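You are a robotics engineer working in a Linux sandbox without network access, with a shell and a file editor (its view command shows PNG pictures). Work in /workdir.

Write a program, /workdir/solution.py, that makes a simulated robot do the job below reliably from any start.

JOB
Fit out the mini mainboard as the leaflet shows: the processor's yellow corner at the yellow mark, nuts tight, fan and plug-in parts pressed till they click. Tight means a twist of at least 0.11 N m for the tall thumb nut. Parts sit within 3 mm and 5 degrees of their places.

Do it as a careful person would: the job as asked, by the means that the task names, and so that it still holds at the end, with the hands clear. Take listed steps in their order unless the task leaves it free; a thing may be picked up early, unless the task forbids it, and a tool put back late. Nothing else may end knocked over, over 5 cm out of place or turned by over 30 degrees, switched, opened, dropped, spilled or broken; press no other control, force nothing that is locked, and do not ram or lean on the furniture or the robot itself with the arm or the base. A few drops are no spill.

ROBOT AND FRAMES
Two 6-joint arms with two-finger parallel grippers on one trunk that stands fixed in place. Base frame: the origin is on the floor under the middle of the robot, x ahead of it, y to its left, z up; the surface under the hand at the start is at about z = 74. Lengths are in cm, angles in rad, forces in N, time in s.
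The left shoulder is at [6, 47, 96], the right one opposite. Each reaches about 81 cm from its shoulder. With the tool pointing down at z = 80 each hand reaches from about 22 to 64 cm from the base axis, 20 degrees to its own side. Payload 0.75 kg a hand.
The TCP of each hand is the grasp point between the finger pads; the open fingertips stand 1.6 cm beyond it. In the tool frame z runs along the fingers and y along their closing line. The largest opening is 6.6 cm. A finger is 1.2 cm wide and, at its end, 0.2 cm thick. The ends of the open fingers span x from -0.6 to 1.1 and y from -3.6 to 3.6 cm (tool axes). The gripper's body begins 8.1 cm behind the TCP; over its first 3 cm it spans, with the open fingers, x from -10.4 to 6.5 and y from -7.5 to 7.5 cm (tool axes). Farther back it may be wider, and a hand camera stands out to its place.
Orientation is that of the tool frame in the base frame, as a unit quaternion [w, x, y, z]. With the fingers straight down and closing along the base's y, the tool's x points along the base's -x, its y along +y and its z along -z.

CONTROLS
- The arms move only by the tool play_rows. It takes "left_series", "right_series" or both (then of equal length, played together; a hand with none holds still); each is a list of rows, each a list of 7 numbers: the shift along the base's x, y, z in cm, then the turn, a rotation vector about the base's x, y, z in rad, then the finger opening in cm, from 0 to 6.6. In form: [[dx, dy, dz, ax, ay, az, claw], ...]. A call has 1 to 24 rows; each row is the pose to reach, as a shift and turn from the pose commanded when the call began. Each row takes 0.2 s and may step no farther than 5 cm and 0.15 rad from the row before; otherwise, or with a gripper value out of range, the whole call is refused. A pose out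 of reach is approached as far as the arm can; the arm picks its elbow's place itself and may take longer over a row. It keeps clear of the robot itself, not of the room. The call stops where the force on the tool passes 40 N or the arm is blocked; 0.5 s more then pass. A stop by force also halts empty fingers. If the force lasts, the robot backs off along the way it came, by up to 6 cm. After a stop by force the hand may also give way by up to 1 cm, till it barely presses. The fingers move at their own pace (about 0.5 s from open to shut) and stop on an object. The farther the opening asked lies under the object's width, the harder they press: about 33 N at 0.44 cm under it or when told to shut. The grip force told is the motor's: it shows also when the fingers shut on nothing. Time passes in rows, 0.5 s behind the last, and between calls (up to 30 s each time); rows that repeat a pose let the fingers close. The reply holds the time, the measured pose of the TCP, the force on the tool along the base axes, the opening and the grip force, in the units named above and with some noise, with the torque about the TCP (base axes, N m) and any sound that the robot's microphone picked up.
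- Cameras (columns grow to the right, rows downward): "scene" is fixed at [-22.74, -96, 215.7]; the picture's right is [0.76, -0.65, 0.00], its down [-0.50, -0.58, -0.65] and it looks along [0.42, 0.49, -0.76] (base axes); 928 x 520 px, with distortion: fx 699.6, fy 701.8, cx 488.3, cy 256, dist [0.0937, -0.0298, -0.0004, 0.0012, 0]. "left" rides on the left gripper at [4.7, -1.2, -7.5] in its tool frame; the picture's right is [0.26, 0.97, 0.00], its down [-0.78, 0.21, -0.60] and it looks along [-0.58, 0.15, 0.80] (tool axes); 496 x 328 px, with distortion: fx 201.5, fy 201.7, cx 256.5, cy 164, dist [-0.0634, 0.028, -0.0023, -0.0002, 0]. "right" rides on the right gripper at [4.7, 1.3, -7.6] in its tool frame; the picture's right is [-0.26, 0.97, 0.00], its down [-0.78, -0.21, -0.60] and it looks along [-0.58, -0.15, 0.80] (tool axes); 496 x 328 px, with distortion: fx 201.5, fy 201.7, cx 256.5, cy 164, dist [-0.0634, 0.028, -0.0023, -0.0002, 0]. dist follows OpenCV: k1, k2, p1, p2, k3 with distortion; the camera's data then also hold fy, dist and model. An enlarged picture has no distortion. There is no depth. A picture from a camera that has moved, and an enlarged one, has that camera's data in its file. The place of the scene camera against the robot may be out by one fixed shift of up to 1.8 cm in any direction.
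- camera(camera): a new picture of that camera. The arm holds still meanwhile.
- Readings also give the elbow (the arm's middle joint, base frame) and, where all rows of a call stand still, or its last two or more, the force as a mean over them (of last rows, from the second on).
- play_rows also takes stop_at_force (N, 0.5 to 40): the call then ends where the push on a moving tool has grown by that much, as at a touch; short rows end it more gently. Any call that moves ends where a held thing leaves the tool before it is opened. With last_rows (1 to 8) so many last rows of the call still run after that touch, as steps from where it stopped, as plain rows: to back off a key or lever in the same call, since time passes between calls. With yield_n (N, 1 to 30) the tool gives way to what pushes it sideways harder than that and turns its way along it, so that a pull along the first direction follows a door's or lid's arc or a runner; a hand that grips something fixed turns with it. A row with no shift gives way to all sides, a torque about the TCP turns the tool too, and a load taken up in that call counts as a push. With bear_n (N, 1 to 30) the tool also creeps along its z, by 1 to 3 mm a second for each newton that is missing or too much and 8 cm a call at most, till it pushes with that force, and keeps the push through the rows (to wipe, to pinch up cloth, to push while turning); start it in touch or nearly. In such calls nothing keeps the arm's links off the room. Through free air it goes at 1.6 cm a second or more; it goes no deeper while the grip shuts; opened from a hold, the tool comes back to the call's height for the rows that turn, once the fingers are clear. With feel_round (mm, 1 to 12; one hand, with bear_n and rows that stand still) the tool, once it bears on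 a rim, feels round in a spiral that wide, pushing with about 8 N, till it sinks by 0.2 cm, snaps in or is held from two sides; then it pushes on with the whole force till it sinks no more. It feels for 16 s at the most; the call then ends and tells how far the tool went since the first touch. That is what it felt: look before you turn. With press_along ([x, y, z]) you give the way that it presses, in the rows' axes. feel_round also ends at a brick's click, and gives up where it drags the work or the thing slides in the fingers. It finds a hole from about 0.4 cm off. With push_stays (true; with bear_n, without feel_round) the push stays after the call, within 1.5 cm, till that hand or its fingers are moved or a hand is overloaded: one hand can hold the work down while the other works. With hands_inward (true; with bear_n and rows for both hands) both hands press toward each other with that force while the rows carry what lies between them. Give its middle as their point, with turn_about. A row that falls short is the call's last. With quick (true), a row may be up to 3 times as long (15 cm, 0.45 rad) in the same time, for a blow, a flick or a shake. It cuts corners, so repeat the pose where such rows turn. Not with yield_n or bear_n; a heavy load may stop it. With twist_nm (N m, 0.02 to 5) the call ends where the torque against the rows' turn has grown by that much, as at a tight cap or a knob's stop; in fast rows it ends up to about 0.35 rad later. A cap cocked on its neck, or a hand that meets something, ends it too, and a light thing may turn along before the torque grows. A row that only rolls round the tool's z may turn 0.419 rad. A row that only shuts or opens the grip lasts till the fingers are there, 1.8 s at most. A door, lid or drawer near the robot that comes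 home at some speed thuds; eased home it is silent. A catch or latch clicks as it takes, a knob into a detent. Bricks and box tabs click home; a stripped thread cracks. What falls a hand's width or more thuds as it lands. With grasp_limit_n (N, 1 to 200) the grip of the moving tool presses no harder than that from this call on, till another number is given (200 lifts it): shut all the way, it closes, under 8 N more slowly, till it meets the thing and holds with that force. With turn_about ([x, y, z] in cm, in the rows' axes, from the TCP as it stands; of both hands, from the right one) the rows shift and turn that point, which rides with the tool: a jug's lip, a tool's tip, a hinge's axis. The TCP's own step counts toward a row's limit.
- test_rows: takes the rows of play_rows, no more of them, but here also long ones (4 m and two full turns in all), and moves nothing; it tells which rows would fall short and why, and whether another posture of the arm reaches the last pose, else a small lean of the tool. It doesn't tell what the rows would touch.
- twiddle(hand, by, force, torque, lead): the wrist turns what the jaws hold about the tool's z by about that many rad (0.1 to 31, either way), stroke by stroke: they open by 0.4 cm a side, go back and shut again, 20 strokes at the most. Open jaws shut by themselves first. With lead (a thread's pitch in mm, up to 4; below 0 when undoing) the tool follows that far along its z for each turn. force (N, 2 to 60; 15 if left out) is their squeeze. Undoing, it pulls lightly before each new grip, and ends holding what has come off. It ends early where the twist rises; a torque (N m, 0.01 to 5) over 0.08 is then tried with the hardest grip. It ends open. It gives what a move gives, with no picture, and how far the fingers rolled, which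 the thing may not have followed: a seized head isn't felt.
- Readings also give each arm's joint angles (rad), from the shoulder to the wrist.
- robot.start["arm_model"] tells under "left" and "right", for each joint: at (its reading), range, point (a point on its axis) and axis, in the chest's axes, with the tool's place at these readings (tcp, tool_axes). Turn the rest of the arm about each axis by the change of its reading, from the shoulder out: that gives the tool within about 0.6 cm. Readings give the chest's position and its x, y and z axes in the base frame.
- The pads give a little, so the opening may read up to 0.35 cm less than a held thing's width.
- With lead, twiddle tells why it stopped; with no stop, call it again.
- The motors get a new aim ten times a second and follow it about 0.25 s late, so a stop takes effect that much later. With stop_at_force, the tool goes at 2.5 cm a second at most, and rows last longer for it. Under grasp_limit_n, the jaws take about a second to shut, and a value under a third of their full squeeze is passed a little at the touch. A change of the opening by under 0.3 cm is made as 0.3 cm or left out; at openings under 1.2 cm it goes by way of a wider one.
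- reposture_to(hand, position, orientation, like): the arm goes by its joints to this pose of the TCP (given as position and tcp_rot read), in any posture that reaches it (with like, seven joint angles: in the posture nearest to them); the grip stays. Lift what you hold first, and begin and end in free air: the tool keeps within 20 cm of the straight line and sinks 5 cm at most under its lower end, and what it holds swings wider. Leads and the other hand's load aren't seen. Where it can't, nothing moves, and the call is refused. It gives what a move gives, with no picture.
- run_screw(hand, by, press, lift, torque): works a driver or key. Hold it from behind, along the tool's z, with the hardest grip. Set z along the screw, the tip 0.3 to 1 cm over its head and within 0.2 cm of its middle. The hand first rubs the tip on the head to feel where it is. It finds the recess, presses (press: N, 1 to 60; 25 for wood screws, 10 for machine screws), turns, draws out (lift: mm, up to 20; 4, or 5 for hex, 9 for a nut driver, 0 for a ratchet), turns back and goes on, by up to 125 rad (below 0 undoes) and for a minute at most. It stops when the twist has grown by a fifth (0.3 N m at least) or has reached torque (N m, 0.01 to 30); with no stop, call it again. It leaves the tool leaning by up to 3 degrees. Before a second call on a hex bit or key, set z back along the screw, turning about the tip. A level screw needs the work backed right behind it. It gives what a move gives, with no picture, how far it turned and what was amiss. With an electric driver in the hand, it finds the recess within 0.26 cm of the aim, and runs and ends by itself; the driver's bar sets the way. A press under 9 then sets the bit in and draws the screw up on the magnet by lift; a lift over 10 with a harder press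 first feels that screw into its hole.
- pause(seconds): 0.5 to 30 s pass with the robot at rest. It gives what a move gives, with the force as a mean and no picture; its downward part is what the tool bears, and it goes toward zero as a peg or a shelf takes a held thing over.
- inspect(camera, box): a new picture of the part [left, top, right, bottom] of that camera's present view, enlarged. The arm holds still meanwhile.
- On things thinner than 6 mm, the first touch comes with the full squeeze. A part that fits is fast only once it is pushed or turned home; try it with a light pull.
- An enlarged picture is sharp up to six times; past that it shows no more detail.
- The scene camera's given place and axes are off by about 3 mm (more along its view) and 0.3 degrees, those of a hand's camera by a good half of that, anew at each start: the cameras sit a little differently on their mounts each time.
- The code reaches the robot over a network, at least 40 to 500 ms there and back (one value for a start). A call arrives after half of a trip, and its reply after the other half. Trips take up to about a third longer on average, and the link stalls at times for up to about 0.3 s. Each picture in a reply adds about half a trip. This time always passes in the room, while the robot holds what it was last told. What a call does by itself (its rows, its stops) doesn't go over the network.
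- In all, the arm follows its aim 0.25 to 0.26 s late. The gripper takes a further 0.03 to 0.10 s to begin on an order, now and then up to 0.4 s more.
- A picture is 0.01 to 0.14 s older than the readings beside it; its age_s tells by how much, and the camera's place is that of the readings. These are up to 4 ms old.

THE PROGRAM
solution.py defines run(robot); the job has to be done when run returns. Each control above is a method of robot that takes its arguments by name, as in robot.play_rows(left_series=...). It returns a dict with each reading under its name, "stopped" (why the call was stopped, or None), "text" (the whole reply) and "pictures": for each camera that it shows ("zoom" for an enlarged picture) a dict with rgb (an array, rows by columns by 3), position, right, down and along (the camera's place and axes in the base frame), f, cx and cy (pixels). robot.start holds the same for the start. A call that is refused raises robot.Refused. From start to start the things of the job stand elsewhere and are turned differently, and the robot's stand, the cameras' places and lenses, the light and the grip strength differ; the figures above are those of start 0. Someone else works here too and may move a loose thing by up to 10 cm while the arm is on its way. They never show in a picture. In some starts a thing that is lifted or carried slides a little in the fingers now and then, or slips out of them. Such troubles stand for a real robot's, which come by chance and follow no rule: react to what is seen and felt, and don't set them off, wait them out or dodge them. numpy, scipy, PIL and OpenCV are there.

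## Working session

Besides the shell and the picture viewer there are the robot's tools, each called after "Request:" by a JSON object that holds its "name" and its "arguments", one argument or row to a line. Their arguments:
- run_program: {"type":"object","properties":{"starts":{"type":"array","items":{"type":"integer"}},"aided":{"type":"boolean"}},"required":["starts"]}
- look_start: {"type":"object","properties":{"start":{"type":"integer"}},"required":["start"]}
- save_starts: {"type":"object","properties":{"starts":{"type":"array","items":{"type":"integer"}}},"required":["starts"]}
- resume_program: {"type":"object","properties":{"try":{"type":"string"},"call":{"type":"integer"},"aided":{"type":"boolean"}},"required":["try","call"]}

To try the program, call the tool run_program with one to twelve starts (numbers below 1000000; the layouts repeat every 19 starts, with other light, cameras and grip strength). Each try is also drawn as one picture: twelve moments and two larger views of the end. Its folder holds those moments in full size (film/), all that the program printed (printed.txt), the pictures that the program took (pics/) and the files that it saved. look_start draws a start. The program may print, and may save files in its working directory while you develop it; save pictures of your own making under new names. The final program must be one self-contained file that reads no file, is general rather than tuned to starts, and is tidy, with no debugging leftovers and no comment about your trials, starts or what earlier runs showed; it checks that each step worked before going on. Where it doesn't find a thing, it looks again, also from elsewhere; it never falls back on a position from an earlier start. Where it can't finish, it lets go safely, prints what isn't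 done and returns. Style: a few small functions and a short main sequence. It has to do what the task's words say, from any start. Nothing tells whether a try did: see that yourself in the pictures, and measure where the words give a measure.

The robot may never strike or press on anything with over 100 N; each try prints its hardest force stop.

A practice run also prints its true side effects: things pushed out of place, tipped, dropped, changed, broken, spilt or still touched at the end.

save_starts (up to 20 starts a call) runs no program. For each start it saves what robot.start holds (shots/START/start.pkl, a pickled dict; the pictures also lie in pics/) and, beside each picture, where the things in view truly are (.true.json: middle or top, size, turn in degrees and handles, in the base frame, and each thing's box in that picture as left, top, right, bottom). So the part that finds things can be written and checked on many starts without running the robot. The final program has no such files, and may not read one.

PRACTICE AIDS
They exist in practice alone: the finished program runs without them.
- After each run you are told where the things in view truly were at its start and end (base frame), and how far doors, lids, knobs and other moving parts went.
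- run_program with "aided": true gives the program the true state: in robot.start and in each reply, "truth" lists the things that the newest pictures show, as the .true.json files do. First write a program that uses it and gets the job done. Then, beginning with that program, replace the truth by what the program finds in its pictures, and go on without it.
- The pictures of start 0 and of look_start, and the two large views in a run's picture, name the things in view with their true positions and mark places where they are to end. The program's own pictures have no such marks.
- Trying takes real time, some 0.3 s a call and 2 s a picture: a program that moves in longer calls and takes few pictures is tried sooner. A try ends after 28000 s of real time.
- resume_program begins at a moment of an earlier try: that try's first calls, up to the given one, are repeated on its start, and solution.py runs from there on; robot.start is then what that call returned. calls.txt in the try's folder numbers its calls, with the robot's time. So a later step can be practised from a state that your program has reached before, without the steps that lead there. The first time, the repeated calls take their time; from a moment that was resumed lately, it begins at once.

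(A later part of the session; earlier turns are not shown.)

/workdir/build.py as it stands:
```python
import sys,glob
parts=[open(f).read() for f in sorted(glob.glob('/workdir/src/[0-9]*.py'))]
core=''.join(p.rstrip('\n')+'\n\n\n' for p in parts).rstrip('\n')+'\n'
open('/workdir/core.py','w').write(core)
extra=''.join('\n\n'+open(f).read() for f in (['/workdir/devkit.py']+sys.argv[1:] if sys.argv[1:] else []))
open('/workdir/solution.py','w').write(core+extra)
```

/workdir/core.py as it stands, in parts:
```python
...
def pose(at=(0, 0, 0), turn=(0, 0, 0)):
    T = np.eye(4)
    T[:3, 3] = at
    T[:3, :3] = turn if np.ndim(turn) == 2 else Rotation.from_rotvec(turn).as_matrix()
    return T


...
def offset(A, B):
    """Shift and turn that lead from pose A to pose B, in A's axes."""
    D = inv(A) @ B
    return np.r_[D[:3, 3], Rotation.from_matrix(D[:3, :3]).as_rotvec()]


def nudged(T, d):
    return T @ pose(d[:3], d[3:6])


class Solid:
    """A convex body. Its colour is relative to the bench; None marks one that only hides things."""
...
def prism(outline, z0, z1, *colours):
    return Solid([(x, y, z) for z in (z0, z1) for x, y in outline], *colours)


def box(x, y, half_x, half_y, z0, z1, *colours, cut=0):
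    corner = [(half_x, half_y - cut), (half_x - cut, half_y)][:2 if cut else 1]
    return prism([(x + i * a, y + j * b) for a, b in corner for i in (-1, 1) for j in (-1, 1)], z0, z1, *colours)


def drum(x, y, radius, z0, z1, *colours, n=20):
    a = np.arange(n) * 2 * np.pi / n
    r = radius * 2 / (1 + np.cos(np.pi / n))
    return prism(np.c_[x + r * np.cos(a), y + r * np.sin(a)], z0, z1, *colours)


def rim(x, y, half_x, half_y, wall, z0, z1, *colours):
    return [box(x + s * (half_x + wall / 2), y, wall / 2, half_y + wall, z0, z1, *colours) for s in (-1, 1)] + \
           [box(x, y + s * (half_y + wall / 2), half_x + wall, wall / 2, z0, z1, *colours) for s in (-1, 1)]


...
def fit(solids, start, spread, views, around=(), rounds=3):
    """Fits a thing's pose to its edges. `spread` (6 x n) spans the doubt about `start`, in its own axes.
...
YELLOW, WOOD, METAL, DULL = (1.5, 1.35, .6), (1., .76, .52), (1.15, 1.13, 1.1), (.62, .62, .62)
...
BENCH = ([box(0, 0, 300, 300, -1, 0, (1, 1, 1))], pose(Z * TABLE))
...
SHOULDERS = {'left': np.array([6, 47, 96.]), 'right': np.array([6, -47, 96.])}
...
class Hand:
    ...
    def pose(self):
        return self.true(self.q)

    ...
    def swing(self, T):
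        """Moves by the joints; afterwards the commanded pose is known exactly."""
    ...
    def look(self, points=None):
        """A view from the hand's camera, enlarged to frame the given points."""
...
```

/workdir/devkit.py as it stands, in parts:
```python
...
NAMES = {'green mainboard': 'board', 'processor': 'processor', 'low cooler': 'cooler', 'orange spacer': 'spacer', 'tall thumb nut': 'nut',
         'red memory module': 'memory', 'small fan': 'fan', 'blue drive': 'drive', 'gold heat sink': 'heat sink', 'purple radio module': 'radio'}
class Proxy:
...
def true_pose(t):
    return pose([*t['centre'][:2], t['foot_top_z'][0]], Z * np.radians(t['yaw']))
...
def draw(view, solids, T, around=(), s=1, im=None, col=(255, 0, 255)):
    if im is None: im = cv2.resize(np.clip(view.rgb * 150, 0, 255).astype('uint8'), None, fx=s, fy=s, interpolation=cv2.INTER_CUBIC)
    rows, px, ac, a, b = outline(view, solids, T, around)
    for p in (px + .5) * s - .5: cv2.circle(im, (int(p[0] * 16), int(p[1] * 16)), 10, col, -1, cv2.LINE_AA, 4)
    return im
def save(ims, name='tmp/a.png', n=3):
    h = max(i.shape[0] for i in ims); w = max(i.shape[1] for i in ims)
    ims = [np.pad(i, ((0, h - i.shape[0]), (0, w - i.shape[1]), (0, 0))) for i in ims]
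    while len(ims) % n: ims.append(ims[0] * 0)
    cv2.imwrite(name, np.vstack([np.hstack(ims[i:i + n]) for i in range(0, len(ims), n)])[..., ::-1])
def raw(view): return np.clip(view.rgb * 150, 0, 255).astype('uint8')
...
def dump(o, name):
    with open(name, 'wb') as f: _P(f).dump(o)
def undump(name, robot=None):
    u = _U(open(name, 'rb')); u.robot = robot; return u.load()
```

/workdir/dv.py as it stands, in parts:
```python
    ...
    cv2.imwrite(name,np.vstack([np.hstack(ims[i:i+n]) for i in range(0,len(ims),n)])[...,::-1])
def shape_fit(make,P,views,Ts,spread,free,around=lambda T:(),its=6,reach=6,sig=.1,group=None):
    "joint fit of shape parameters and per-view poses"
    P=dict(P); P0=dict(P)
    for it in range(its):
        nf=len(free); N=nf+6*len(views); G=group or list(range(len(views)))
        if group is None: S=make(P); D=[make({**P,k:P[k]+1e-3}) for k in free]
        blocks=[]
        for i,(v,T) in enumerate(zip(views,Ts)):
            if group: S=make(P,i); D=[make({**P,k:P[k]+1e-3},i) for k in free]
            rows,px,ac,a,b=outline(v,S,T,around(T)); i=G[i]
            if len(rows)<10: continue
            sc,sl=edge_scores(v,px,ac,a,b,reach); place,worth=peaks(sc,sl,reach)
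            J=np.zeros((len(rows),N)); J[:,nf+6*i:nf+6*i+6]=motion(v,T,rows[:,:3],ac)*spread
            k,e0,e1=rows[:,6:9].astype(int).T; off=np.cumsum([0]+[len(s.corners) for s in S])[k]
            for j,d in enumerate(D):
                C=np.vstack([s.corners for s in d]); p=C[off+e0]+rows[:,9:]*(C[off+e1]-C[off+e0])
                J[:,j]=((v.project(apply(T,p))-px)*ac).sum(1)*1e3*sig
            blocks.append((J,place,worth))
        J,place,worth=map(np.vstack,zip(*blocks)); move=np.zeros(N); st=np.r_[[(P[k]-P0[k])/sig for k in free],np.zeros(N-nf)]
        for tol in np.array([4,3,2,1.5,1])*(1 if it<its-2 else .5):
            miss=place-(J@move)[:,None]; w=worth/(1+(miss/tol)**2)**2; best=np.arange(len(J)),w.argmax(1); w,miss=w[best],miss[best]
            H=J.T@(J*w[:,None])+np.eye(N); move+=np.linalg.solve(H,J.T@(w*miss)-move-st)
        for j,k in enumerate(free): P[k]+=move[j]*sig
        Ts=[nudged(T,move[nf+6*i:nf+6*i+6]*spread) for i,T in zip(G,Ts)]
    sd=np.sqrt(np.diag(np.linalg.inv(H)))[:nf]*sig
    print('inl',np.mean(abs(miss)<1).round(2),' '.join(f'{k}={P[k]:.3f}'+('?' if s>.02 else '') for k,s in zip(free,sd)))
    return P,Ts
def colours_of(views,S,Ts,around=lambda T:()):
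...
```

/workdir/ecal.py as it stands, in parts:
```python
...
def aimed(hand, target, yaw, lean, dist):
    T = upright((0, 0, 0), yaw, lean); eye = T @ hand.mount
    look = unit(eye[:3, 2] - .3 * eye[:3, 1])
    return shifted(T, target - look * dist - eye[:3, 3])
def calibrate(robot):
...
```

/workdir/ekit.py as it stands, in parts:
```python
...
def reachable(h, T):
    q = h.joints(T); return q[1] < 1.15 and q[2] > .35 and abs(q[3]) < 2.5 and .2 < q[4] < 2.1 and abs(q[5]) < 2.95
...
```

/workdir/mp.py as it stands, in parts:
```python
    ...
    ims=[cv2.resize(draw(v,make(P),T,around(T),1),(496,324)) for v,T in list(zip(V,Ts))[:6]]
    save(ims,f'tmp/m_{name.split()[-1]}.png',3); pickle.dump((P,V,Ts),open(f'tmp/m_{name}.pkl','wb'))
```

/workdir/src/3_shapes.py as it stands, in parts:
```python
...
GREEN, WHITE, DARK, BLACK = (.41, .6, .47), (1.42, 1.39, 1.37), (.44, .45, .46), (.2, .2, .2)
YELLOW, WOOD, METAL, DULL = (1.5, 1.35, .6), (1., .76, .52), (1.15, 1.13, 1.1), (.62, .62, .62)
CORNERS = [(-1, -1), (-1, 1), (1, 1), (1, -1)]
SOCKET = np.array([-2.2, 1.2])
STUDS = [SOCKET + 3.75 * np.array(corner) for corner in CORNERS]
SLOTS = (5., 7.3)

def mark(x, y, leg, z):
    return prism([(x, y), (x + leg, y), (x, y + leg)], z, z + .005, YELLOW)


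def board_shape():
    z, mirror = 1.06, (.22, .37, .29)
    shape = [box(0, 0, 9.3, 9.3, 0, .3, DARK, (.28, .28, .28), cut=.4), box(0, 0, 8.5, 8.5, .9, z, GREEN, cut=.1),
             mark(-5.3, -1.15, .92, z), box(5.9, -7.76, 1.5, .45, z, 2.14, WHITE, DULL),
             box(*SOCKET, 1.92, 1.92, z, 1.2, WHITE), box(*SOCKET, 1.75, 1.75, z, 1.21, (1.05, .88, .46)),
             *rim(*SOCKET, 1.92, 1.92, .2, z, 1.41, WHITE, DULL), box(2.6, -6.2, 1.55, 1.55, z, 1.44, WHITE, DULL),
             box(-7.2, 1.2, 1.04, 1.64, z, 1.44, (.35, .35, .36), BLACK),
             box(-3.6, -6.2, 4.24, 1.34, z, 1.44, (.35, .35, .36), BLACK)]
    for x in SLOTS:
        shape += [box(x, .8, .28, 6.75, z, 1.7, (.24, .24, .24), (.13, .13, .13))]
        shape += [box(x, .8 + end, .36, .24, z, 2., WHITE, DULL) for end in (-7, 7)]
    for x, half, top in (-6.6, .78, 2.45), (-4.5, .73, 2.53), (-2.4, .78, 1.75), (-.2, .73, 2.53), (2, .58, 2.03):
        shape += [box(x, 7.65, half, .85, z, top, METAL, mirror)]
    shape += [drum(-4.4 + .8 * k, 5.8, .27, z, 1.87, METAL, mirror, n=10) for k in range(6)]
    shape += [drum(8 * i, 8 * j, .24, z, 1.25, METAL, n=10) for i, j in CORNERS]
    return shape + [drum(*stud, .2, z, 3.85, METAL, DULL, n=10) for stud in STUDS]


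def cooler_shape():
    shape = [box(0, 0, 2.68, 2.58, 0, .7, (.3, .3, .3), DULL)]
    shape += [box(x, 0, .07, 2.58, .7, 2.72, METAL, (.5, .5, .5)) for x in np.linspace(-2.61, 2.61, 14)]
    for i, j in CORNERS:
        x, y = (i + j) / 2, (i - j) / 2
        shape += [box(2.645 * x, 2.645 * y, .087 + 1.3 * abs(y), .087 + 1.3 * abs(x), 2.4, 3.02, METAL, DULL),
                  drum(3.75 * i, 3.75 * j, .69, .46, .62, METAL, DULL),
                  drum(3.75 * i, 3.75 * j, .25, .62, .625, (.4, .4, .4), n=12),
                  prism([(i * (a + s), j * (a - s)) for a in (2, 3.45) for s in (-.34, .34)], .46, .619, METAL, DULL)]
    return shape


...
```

```bash
cd /workdir && python3 - <<'EOF'
s=open('src/3_shapes.py').read()
a=s.index('def board_shape'); b=s.index('def cooler_shape')
s=s[:a]+'''def board_shape():
    z, mirror, plastic = 1.36, (.22, .37, .29), (.33, .33, .34)
    shape = [box(0, 0, 9.29, 9.29, 0, .57, DARK, (.28, .28, .28), cut=.3), box(0, 0, 8.48, 8.48, 1.15, z, GREEN, cut=.1),
             mark(-5.3, -1.15, .92, z), box(5.9, -7.75, 1.5, .45, z, 2.43, WHITE, DULL),
             box(*SOCKET, 1.92, 1.92, z, 1.5, WHITE), box(*SOCKET, 1.745, 1.745, z, 1.505, (1.05, .88, .42)),
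             *rim(*SOCKET, 1.92, 1.92, .2, z, 1.69, WHITE, (.75, .75, .75)),
             box(2.6, -6.2, 1.54, 1.54, z, 1.745, WHITE, DULL), box(-7.2, 1.2, 1.04, 1.64, z, 1.74, plastic, BLACK),
             box(-3.6, -6.2, 4.23, 1.33, z, 1.75, plastic, BLACK)]
    for x in SLOTS:
        shape += [box(x, .8, .28, 6.7, z, 2., (.22, .22, .22), (.13, .13, .13))]
        shape += [box(x, .8 + end, .27, .245, z, 2.23, WHITE, DULL) for end in (-6.945, 6.945)]
    for x, half, top in (-6.6, .79, 2.72), (-4.5, .74, 2.82), (-2.4, .79, 2.02), (-.21, .73, 2.82), (1.99, .58, 2.32):
        shape += [box(x, 7.65, half, .84, z, top, METAL, mirror)]
    shape += [drum(-4.39 + .8 * k, 5.79, .27, z, 2.16, METAL, mirror, n=10) for k in range(6)]
    shape += [drum(8 * i, 8 * j, .24, z, 1.54, METAL, n=10) for i, j in CORNERS]
    return shape + [drum(*stud, .2, z, 3.88, METAL, DULL, n=10) for stud in STUDS]


'''+s[b:]
s=s.replace('SLOTS = (5., 7.3)','SLOTS = (4.93, 7.23)')
open('src/3_shapes.py','w').write(s)
EOF
cat > e6.py <<'EOF'
def run(robot):
    robot = Proxy(robot)
    hands, board, park, sightings = calibrate(robot); L, R = hands
    dump((hands, board, park, robot.n, sightings), 'cal.pkl'); print('call', robot.n)
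    T0 = {(t['name'], tuple(t['centre'])): t for t in robot.start['truth']}; out = []; done = set()
    for t in T0.values():
        kind = NAMES[t['name']]; key = kind, t['tilt'] > 45
        if kind == 'board' or key in done and kind != 'memory': continue
        done.add(key); c = np.array(t['centre']); h = L if c[1] > 0 else R
        az = np.arctan2(*(c - SHOULDERS[h.side])[1::-1]); r = max(t['size']) / 2 + .5
        for dyaw, lean in ((0, .3), (1.1, .15), (-1.1, .15), (2.2, -.1), (-2.2, -.1), (0, -.3)):
            T = aimed(h, c, az + dyaw, lean, 17); T[2, 3] = max(T[2, 3], 82)
            if not reachable(h, T): continue
            h.swing(T); robot.pause(seconds=1)
            v = h.look(c + np.array([[i * r, j * r, 0] for i, j in CORNERS])); v.rgb = v.rgb.astype('float16'); out.append((t, v))
        print(kind, len(out))
    for h in hands: h.swing(park[h])
    dump(out, 'o.pkl')
EOF
python3 build.py ecal.py ekit.py e6.py
```

```text
(no output)
```

Request:
{"name": "run_program", "arguments": {
  "starts": [4],
  "aided": true
}}

```text
start 4: the program ran to its end; ended at 318 s after 211 calls; force stops 0; side effects: none; picture: runs/021_start4/film.png
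truly, at the start (base frame, cm): green mainboard middle [40.8, 2.9, 76.0], turned -92.0 degrees; processor middle [30.9, 19.0, 75.7], turned -93.0 degrees; low cooler middle [46.3, 20.5, 75.5], turned -86.0 degrees; orange spacer middle [46.1, 35.7, 74.6], turned -87.0 degrees; orange spacer middle [36.5, 41.0, 74.6], turned -29.0 degrees; orange spacer middle [60.6, 30.0, 74.6], turned 125.0 degrees; orange spacer middle [38.3, 16.4, 74.6], turned -101.0 degrees; tall thumb nut middle [46.2, -10.0, 75.0], turned -21.0 degrees; tall thumb nut middle [49.3, -15.5, 75.3], turned 130.0 degrees; tall thumb nut middle [68.8, -22.3, 75.0], turned -33.0 degrees; tall thumb nut middle [50.5, -32.6, 75.0], turned 174.0 degrees; red memory module middle [35.7, -9.8, 76.2], turned -92.0 degrees; red memory module middle [35.6, -14.0, 76.2], turned -92.0 degrees; small fan middle [37.3, 34.9, 74.6], turned -148.0 degrees; blue drive middle [33.8, -25.6, 74.6], turned -75.0 degrees; gold heat sink middle [28.1, -21.5, 74.8], turned -44.0 degrees
truly, at the end (base frame, cm): green mainboard middle [40.8, 2.9, 76.0], turned -92.0 degrees; processor middle [30.9, 19.0, 75.7], turned -93.0 degrees; low cooler middle [46.3, 20.5, 75.5], turned -86.0 degrees; orange spacer middle [46.1, 35.7, 74.6], turned -87.0 degrees; orange spacer middle [36.5, 41.0, 74.6], turned -29.0 degrees; orange spacer middle [60.6, 30.0, 74.6], turned 125.0 degrees; orange spacer middle [38.3, 16.4, 74.6], turned -101.0 degrees; tall thumb nut middle [46.2, -10.0, 75.0], turned -21.0 degrees; tall thumb nut middle [49.3, -15.5, 75.3], turned 130.0 degrees; tall thumb nut middle [68.8, -22.3, 75.0], turned -33.0 degrees; tall thumb nut middle [50.5, -32.6, 75.0], turned 174.0 degrees; red memory module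 middle [35.7, -9.8, 76.2], turned -92.0 degrees; red memory module middle [35.6, -14.0, 76.2], turned -92.0 degrees; small fan middle [37.3, 34.9, 74.6], turned -148.0 degrees; blue drive middle [33.8, -25.6, 74.6], turned -75.0 degrees; gold heat sink middle [28.1, -21.5, 74.8], turned -44.0 degrees
left white [184. 189. 182.] fingers 0.98 [-0.01 -0.01  0.01 -0.2  -0.13  0.07]
0.89 0.9 0.88 0.87 0.89 0.9 0.91 0.91 right white [184. 192. 186.] fingers 0.97 [ 0.1   0.05  0.1  -0.25  0.11 -0.04]
0.84 0.77 0.9 0.88 0.83 0.81 0.81 0.9 
board [40.42  2.76 74.  ] [array([-0.93, -0.1 ,  0.11,  1.55,  0.05, -1.87]), array([ 1.13,  0.05,  0.35, -3.07,  0.41,  2.7 ])]
[0.84 1.08 0.79 5.75 4.6  1.7 ] mm mrad
call 50
processor 6
cooler 12
spacer 18
nut 23
memory 29
memory 35
fan 41
drive 47
heat sink 53
```

```bash
cd /workdir && cat > t8.py <<'EOF'
exec(open('core.py').read()); exec(open('devkit.py').read()); exec(open('ecal.py').read())
D=undump('runs/021_start4/o.pkl')
for t,v in D: v.rgb=v.rgb.astype('float32')
import sys
ims=[cv2.resize(raw(v),(372,243),interpolation=cv2.INTER_AREA) for t,v in D]
save([ims[i] for i in (0,1,3,5,18,19,20,21,23,24,25,28,29,31,33,34,35,37,41,42)],n=4)
EOF
python3 t8.py
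```

```text
(no output)
```

View /workdir/tmp/a.png

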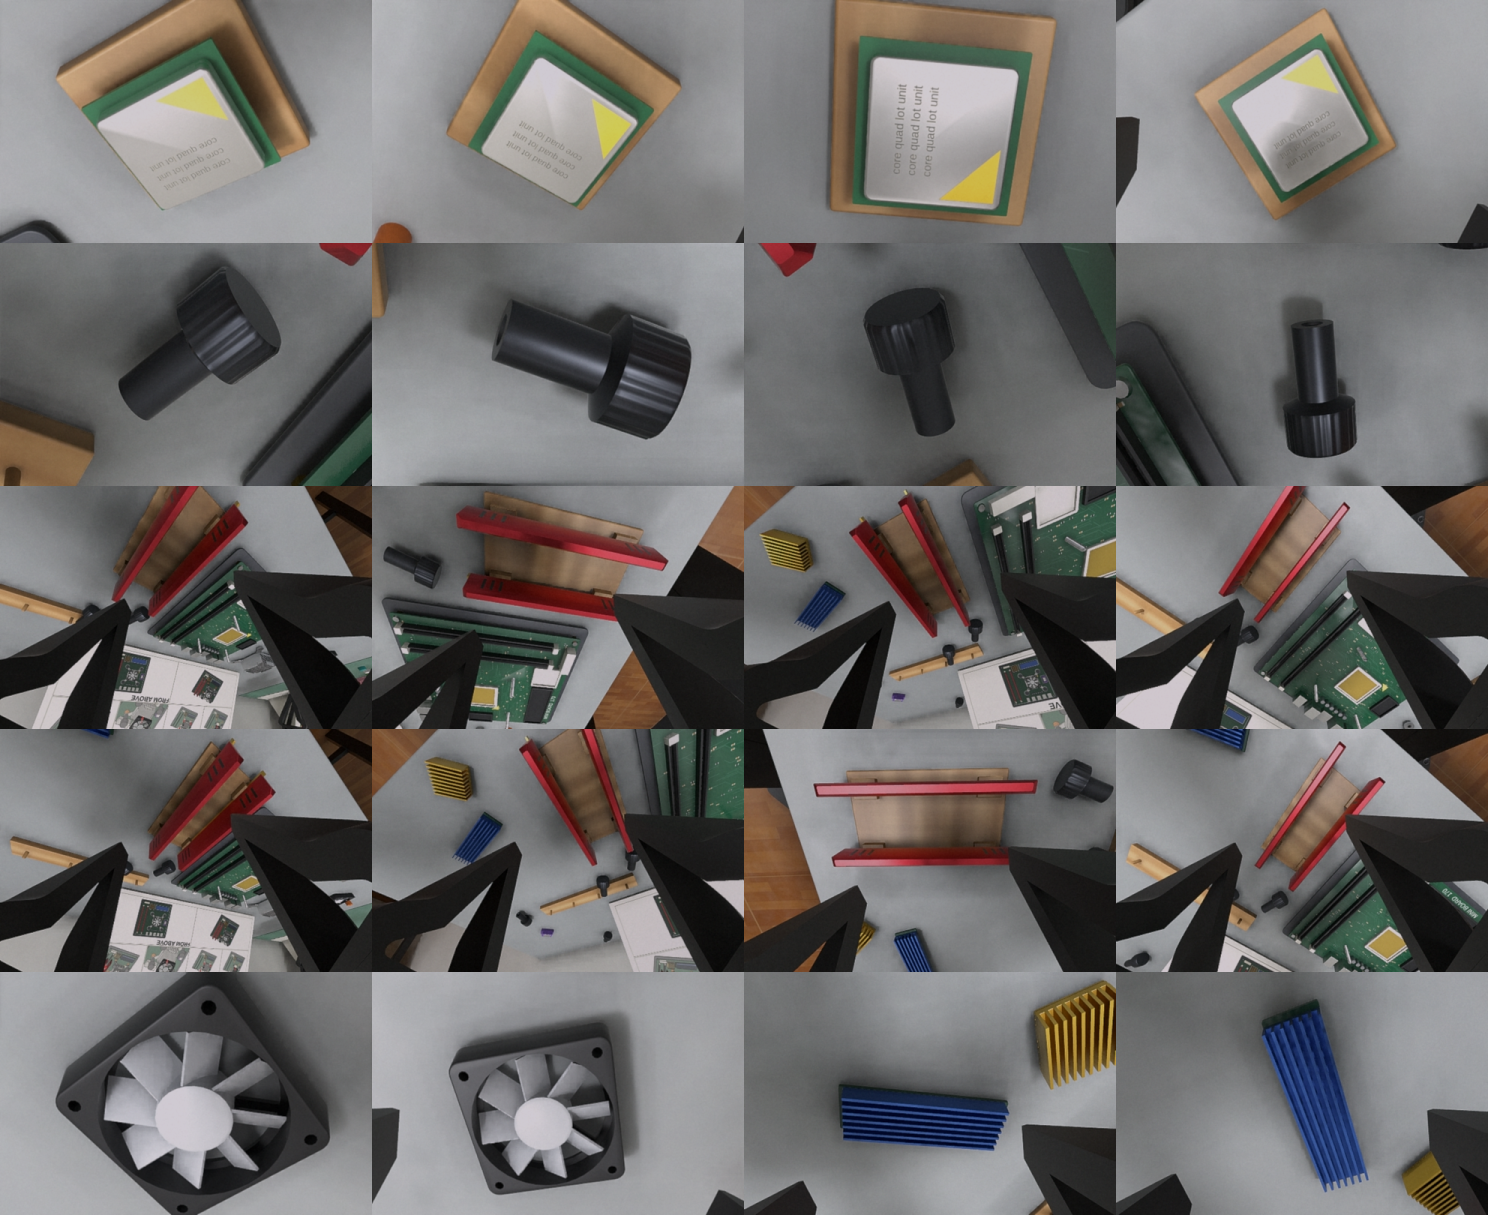

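```bash
cd /workdir && cat > t9.py <<'EOF'
exec(open('core.py').read()); exec(open('devkit.py').read()); exec(open('ecal.py').read())
src=open('dv.py').read(); exec(src[src.index('def shape_fit'):])
D=undump('runs/021_start4/o.pkl')
for t,v in D: v.rgb=v.rgb.astype('float32')
import sys
def G(P): return type('P',(),P)
def processor(P):
    g=G(P); return [box(0,0,g.h,g.h,0,g.z1,(.33,.6,.42)),box(0,0,g.l,g.l,g.z1,g.z2,METAL,(.45,.55,.47),cut=g.c),mark(-g.t,-g.t,g.tl,g.z2)]
def stand(P):
    return [box(0,0,2.5,2.5,-1.4,-.9,WOOD),box(0,0,1.,1.,-.9,0,WOOD)]
def cooler(P):
    g=G(P); S=[box(0,0,g.bx,g.by,0,g.b1,(.3,.3,.3),DULL)]
    S+=[box(x,0,g.ft,g.by,g.b1,g.fz,METAL,(.5,.5,.5)) for x in np.linspace(-g.fx,g.fx,14)]
    for s in (-1,1): S+=[box(s*g.t,0,g.tw,g.tl,g.t0,g.tz,METAL,DULL),box(0,s*g.t,g.tl,g.tw,g.t0,g.tz,METAL,DULL)]
    for i,j in CORNERS:
        S+=[drum(i*g.e,j*g.e,g.r,g.e0,g.e1,METAL,DULL),drum(i*g.e,j*g.e,g.hr,g.e1,g.e1+.005,(.4,.4,.4),n=12),prism([(i*(a+s*g.w),j*(a-s*g.w)) for a in (2.,3.45) for s in (-1,1)],g.e0,g.e1-.001,METAL,DULL)]
    return S
def spacer(P):
    g=G(P); return [drum(0,0,g.r,0,g.z,(1.46,.85,.43),(.72,.42,.24)),drum(0,0,g.hr,g.z,g.z+.005,(.47,.19,.06),n=12)]
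def nut(P):
    g=G(P); return [drum(0,0,g.sr,0,g.z1,(.27,.27,.29),BLACK),drum(0,0,g.r,g.z1,g.z2,(.3,.3,.33),BLACK)]
def memory(P):
    g=G(P); return [Solid([(i*w,j*l,z) for i,j in CORNERS for w,l,z in ((g.w,g.l,g.z0),(g.w,g.l,g.z1),(g.w2,g.l2,g.z))],(.9,.25,.3),(.5,.12,.13)),box(0,0,g.pw,g.pl,0,g.z0,(.6,.5,.25))]
def fan(P):
    g=G(P); return [box(0,0,g.h,g.h,0,g.z,(.32,.31,.32),BLACK,cut=g.c),drum(0,0,g.r,g.z,g.z+.005,None),drum(0,0,g.hub,g.z,g.hz,(1.2,1.2,1.2))]+[drum(i*g.e,j*g.e,g.er,g.z,g.z+.005,(.08,.08,.08),n=10) for i,j in CORNERS]
def drive(P):
    g=G(P); return [box(0,0,g.l,g.w,0,g.z0,(.15,.25,.2)),box(0,0,g.fl,g.w2,g.z0,g.z1,(.1,.18,.4),(.15,.25,.5))]+[box(0,y,g.fl,g.ft,g.z1,g.z,(.3,.45,.9),(.15,.25,.5)) for y in np.linspace(-g.fy,g.fy,6)]
def sink(P):
    g=G(P); return [box(0,0,g.h,g.h,0,g.z0,(.3,.2,.05),(.55,.42,.15))]+[box(x,0,g.ft,g.fl,g.z0,g.z,(.95,.76,.3),(.5,.36,.12)) for x in np.linspace(-g.fx,g.fx,8)]
M={'processor':(processor,dict(h=1.88,z1=.14,l=1.58,z2=.58,t=1.42,tl=1.28,c=.1),['z2']),
'cooler':(cooler,dict(bx=2.68,by=2.58,b1=.7,ft=.07,fx=2.61,fz=2.72,t=2.645,tw=.087,tl=1.39,t0=2.4,tz=3.02,e=3.75,r=.69,hr=.25,e0=.46,e1=.62,w=.34),['e']),
'spacer':(spacer,dict(r=.6,z=1.2,hr=.235),[]),
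'nut':(nut,dict(sr=.54,z1=2.1,r=.99,z2=3.3),[]),
'memory':(memory,dict(w=.35,l=6.65,z0=.5,z1=3.1,w2=.22,l2=6.55,z=3.3,pw=.07,pl=6.65),['z']),
'fan':(fan,dict(h=2.5,z=1.2,c=.25,r=2.3,hub=.85,hz=1.22,e=2.05,er=.14),[]),
'drive':(drive,dict(l=4.,w=1.1,z0=.3,fl=3.7,w2=1.1,z1=.55,ft=.06,fy=1.04,z=1.2),['z']),
'heat sink':(sink,dict(h=1.3,z0=.45,ft=.065,fl=1.3,fx=1.235,z=1.7),[])}
for name in M:
    if not any(a in name for a in sys.argv[1:]): continue
    make,P,fixed=M[name]; V=[];Ts=[]
    for t,v in D:
        if NAMES[t['name']]!=name: continue
        T0=true_pose(t); around=lambda T:[(BENCH[0],pose([0,0,73.7]))]+([(stand(P),T)] if name=='processor' else [])
        best=(0,-1)
        for k in range(4 if name=='nut' else 2):
            if name=='nut': T0=pose(t['centre'],Z*(np.radians(t['yaw'])+k*np.pi/2))@pose(turn=Y*np.pi/2)@pose(-Z*1.65)
            T=nudged(T0,[0,0,0,0,0,0]); T[:3,3]+=[-.3*k*(name!='nut'),0,0]
            T,sh,_=fit(make(P),T,np.array([.3,.3,.08,.005,.005,.02] if name!='nut' else [.08,.3,.3,.03,.03,0]),[v],around(T),rounds=5)
            if sh>best[1]: best=(T,sh,T0)
        print(name,round(best[1],2),best[0][:3,3]-best[2][:3,3],offset(best[2],best[0])[3:]*57)
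        if best[1]>.3: V.append(v); Ts.append(best[0])
    P,Ts=shape_fit(make,P,V,Ts,np.array([.03,.03,.01,.004,.004,.01]),[k for k in P if k not in fixed],around,reach=8,its=6)
    print(np.array([T[:3,3] for T in Ts]).T)
    colours_of(V,make(P),Ts)
    save([draw(v,make(P),T,around(T)) for v,T in list(zip(V,Ts))[:6]],f'tmp/m_{name.split()[-1]}.png',3)
EOF
python3 t9.py o e a u
```

```text
processor 0.72 [-0.2  -0.02  0.03] [-0.09 -0.22 -0.15]
processor 0.81 [-0.22 -0.05  0.05] [-0.01 -0.07 -0.44]
processor 0.69 [-0.21 -0.    0.09] [-0.07  0.2  -0.09]
processor 0.81 [-0.22 -0.   -0.07] [ 0.06  0.16 -0.17]
processor 0.8 [-0.26 -0.04 -0.11] [ 0.14 -0.   -0.18]
processor 0.93 [-0.26 -0.02 -0.02] [-0.03 -0.08 -0.17]
inl 0.83 h=1.879 z1=0.134 l=1.578 t=1.425 tl=1.274 c=0.114
[[30.7  30.68 30.69 30.68 30.64 30.64]
 [18.98 18.95 19.01 19.   18.95 18.98]
 [75.43 75.46 75.49 75.32 75.28 75.39]]
(0.23, 0.42, 0.29) 4 [0.52 0.61 0.45] [0.04 0.07 0.08]
(0.33, 0.6, 0.42) 6 [0.43 0.67 0.51] [0.05 0.04 0.04]
(0.45, 0.55, 0.47) 5 [0.45 0.64 0.51] [0.13 0.1  0.11]
(1.15, 1.13, 1.1) 6 [1.2  1.17 1.15] [0.07 0.06 0.07]
(1.5, 1.35, 0.6) 6 [1.39 1.31 0.6 ] [0.02 0.07 0.13]
(0.23, 0.42, 0.3) 1 [0.29 0.33 0.24] [0. 0. 0.]
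(0.46, 0.56, 0.48) 1 [0.36 0.48 0.4 ] [0. 0. 0.]
cooler 0.43 [-0.21 -0.15  0.  ] [ 0.11 -0.07 -0.6 ]
cooler 0.48 [-0.23 -0.16  0.01] [ 0.13  0.14 -0.64]
cooler 0.46 [-0.24 -0.16  0.05] [ 0.01 -0.08 -0.6 ]
cooler 0.56 [-0.2  -0.19  0.05] [-0.07  0.14 -0.64]
cooler 0.52 [-0.22 -0.16  0.06] [-0.1  -0.29 -0.64]
cooler 0.54 [-0.26 -0.15  0.04] [ 0.12 -0.5  -0.65]
inl 0.51 bx=2.718? by=2.584 b1=0.809? ft=0.069 fx=2.634 fz=2.791 t=2.650 tw=0.092 tl=1.389 t0=2.396 tz=3.018 r=0.688 hr=0.250 e0=0.102? e1=0.624 w=0.342
[[46.09 46.07 46.06 46.1  46.08 46.04]
 [20.35 20.34 20.34 20.31 20.33 20.33]
 [74.01 74.01 74.05 74.04 74.07 74.04]]
(0.3, 0.3, 0.3) 5 [0.77 0.77 0.78] [0.2  0.19 0.2 ]
(0.4, 0.4, 0.4) 6 [0.42 0.42 0.44] [0.1  0.11 0.11]
(0.5, 0.5, 0.5) 6 [0.66 0.65 0.67] [0.08 0.08 0.08]
(0.62, 0.62, 0.62) 6 [0.65 0.65 0.67] [0.13 0.13 0.13]
(1.15, 1.13, 1.1) 6 [1.05 1.03 1.06] [0.06 0.06 0.07]
spacer 0.93 [-0.38 -0.13  0.33] [ 0.36 -0.18  0.02]
spacer 0.98 [-0.22 -0.3   0.34] [0.12 0.19 0.08]
spacer 0.86 [-0.18 -0.05  0.28] [-0.01 -0.17  0.01]
spacer 0.74 [-0.11 -0.23  0.18] [ 0.02 -0.25 -0.19]
spacer 0.87 [-0.1  -0.08  0.28] [-0.01  0.04  0.01]
spacer 0.43 [-0.18 -0.18  0.05] [ 0.01  0.01 -0.01]
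inl 0.94 r=0.614 z=1.170 hr=0.239
[[45.75 45.89 45.92 45.99 45.99 45.93]
 [35.57 35.43 35.63 35.47 35.61 35.53]
 [74.31 74.32 74.29 74.2  74.29 74.07]]
(0.47, 0.19, 0.06) 6 [0.49 0.2  0.09] [0.13 0.05 0.04]
(0.72, 0.42, 0.24) 6 [0.86 0.48 0.26] [0.14 0.11 0.11]
(1.46, 0.85, 0.43) 6 [1.39 0.88 0.52] [0.04 0.08 0.08]
nut 0.66 [-0.41  0.   -0.15] [ 0.08 -0.23 -0.  ]
nut 0.53 [-0.52 -0.02 -0.2 ] [ 1.14  1.24 -0.  ]
nut 0.66 [-0.38 -0.19 -0.11] [-0.15  0.62  0.  ]
nut 0.72 [-0.55 -0.04 -0.14] [ 0.18  2.17 -0.  ]
nut 0.65 [-0.56 -0.23 -0.16] [-0.22  0.86  0.  ]
inl 0.8 sr=0.539 z1=2.100 r=0.984 z2=3.296
[[ 47.32  47.22  47.36  47.18  47.18]
 [-10.59 -10.6  -10.78 -10.63 -10.82]
 [ 74.85  74.8   74.89  74.85  74.84]]
(0.2, 0.2, 0.2) 5 [0.26 0.27 0.28] [0.05 0.05 0.05]
(0.21, 0.21, 0.21) 4 [0.21 0.22 0.22] [0.06 0.06 0.06]
(0.22, 0.22, 0.22) 4 [0.22 0.22 0.23] [0.03 0.03 0.03]
(0.23, 0.23, 0.24) 5 [0.2  0.21 0.22] [0.02 0.02 0.02]
(0.25, 0.25, 0.26) 5 [0.22 0.22 0.23] [0.03 0.02 0.03]
(0.26, 0.26, 0.28) 5 [0.25 0.26 0.27] [0.06 0.06 0.07]
(0.27, 0.27, 0.29) 5 [0.29 0.3  0.32] [0.03 0.03 0.03]
(0.29, 0.29, 0.32) 5 [0.25 0.26 0.27] [0.12 0.12 0.14]
(0.3, 0.3, 0.33) 5 [0.34 0.35 0.39] [0.07 0.07 0.08]
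(0.21, 0.21, 0.22) 2 [0.23 0.24 0.25] [0.01 0.01 0.  ]
(0.29, 0.29, 0.31) 1 [0.24 0.25 0.26] [0. 0. 0.]
(0.24, 0.24, 0.26) 2 [0.19 0.2  0.2 ] [0.06 0.05 0.05]
memory 0.59 [ 0.04  0.04 -0.02] [ 0.01 -0.03  0.16]
memory 0.59 [-0.78  0.05 -0.02] [-0.    0.04 -0.03]
memory 0.9 [ 0.1  -0.06 -0.  ] [ 0.    0.01 -0.07]
memory 0.86 [-0.13  0.03 -0.01] [-0.01 -0.02 -0.04]
memory 0.55 [-0.12 -0.09  0.  ] [ 0.02 -0.05  0.12]
memory 0.8 [-0.63 -0.   -0.02] [-0.    0.01 -0.05]
memory 0.52 [-0.69  0.1  -0.06] [-0.05  0.04  0.22]
memory 0.59 [-0.8   0.03 -0.02] [-0.01  0.04 -0.05]
memory 0.86 [ 0.07 -0.04  0.  ] [-0.    0.   -0.01]
memory 0.89 [-0.12  0.02 -0.01] [-0.01 -0.02 -0.04]
memory 0.62 [-0.15 -0.11  0.  ] [ 0.02 -0.06  0.19]
memory 0.81 [-0.65 -0.01 -0.03] [-0.    0.01  0.02]
inl 0.83 w=0.338 l=6.623? z0=0.647? z1=3.083? w2=0.198 l2=6.556 pw=0.070? pl=6.650?
[[ 35.74  34.94  35.81  35.56  35.57  35.05  34.88  34.82  35.68  35.48  35.44  34.94]
 [ -9.76  -9.76  -9.84  -9.78  -9.88  -9.81 -13.91 -13.99 -14.03 -13.99 -14.09 -14.01]
 [ 74.58  74.58  74.6   74.59  74.6   74.58  74.54  74.58  74.6   74.59  74.6   74.57]]
(0.5, 0.12, 0.13) 10 [0.54 0.21 0.18] [0.07 0.08 0.07]
(0.72, 0.19, 0.22) 12 [0.62 0.17 0.19] [0.08 0.11 0.1 ]
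(0.9, 0.25, 0.3) 12 [1.03 0.3  0.35] [0.18 0.13 0.15]
(0.71, 0.19, 0.22) 2 [0.55 0.1  0.11] [0.02 0.02 0.03]
(0.42, 0.35, 0.18) 1 [0.52 0.27 0.23] [0. 0. 0.]
fan 0.81 [-0.06 -0.15 -0.11] [ 0.01 -0.02 -0.62]
fan 0.86 [-0.13 -0.09 -0.1 ] [ 0.01 -0.03 -0.65]
fan 0.81 [-0.15 -0.2  -0.04] [-0.46 -0.14 -0.62]
fan 0.92 [-0.15 -0.13 -0.02] [ 0.12 -0.01 -0.67]
fan 0.81 [-0.19 -0.15 -0.06] [ 0.1   0.27 -0.63]
fan 0.98 [-0.2  -0.14 -0.03] [-0.01  0.04 -0.65]
inl 0.95 h=2.499 z=1.197 c=0.248 r=2.300? hub=0.850? hz=1.220? e=2.065 er=0.154
[[37.23 37.17 37.14 37.15 37.12 37.1 ]
 [34.75 34.81 34.7  34.77 34.75 34.76]
 [73.9  73.9  73.96 73.98 73.94 73.97]]
(0.08, 0.08, 0.08) 6 [0.09 0.09 0.09] [0.02 0.02 0.02]
(0.2, 0.2, 0.2) 5 [0.33 0.33 0.35] [0.07 0.07 0.07]
(0.32, 0.31, 0.32) 6 [0.43 0.43 0.45] [0.04 0.04 0.05]
(1.2, 1.2, 1.2) 6 [1.33 1.31 1.36] [0.06 0.05 0.06]
drive 0.41 [-0.4  -0.01 -0.06] [-0.04  0.02 -0.36]
drive 0.32 [-0.31  0.06 -0.03] [-0.01 -0.01  0.44]
drive 0.38 [-0.35 -0.06 -0.03] [ 0.01 -0.01 -0.33]
drive 0.36 [-0.37 -0.01 -0.05] [ 0.06 -0.02 -0.52]
drive 0.29 [-0.44  0.03 -0.07] [ 0.11  0.01 -0.45]
drive 0.33 [-0.22 -0.03 -0.05] [-0.01  0.02 -0.66]
inl 0.95 l=3.977 w=0.884 z0=0.407? fl=3.772 w2=0.995 z1=1.185 ft=0.062 fy=0.866
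[[ 33.23  33.48  33.29  33.5   33.64]
 [-25.56 -25.51 -25.68 -25.5  -25.61]
 [ 73.93  73.95  73.97  73.95  73.95]]
(0.1, 0.18, 0.14) 2 [0.26 0.34 0.31] [0.11 0.12 0.11]
(0.1, 0.18, 0.4) 5 [0.06 0.18 0.45] [0.08 0.11 0.17]
(0.15, 0.25, 0.2) 4 [0.26 0.34 0.34] [0.08 0.08 0.08]
(0.15, 0.25, 0.5) 4 [0.24 0.3  0.47] [0.09 0.06 0.07]
(0.3, 0.45, 0.9) 5 [0.37 0.53 0.9 ] [0.06 0.08 0.11]
(0.11, 0.18, 0.14) 1 [0.21 0.27 0.24] [0. 0. 0.]
heat sink 0.21 [-0.45  0.03 -0.01] [-0.06  0.04 -0.58]
heat sink 0.25 [-0.49 -0.01 -0.  ] [-0.06  0.15 -0.69]
heat sink 0.19 [-0.37 -0.02  0.08] [ 0.09 -0.22 -0.55]
heat sink 0.15 [-0.44  0.05  0.07] [-0.02  0.04 -0.79]
heat sink 0.15 [-0.5  -0.13  0.03] [ 0.01  0.05 -0.74]
heat sink 0.18 [-0.26 -0.12 -0.03] [-0.01  0.01 -0.81]Traceback (most recent call last):
  File "/workdir/t9.py", line 52, in <module>
    P,Ts=shape_fit(make,P,V,Ts,np.array([.03,.03,.01,.004,.004,.01]),[k for k in P if k not in fixed],around,reach=8,its=6)
         ~~~~~~~~~^^^^^^^^^^^^^^^^^^^^^^^^^^^^^^^^^^^^^^^^^^^^^^^^^^^^^^^^^^^^^^^^^^^^^^^^^^^^^^^^^^^^^^^^^^^^^^^^^^^^^^^^^
  File "<string>", line 19, in shape_fit
ValueError: not enough values to unpack (expected 3, got 0)
```

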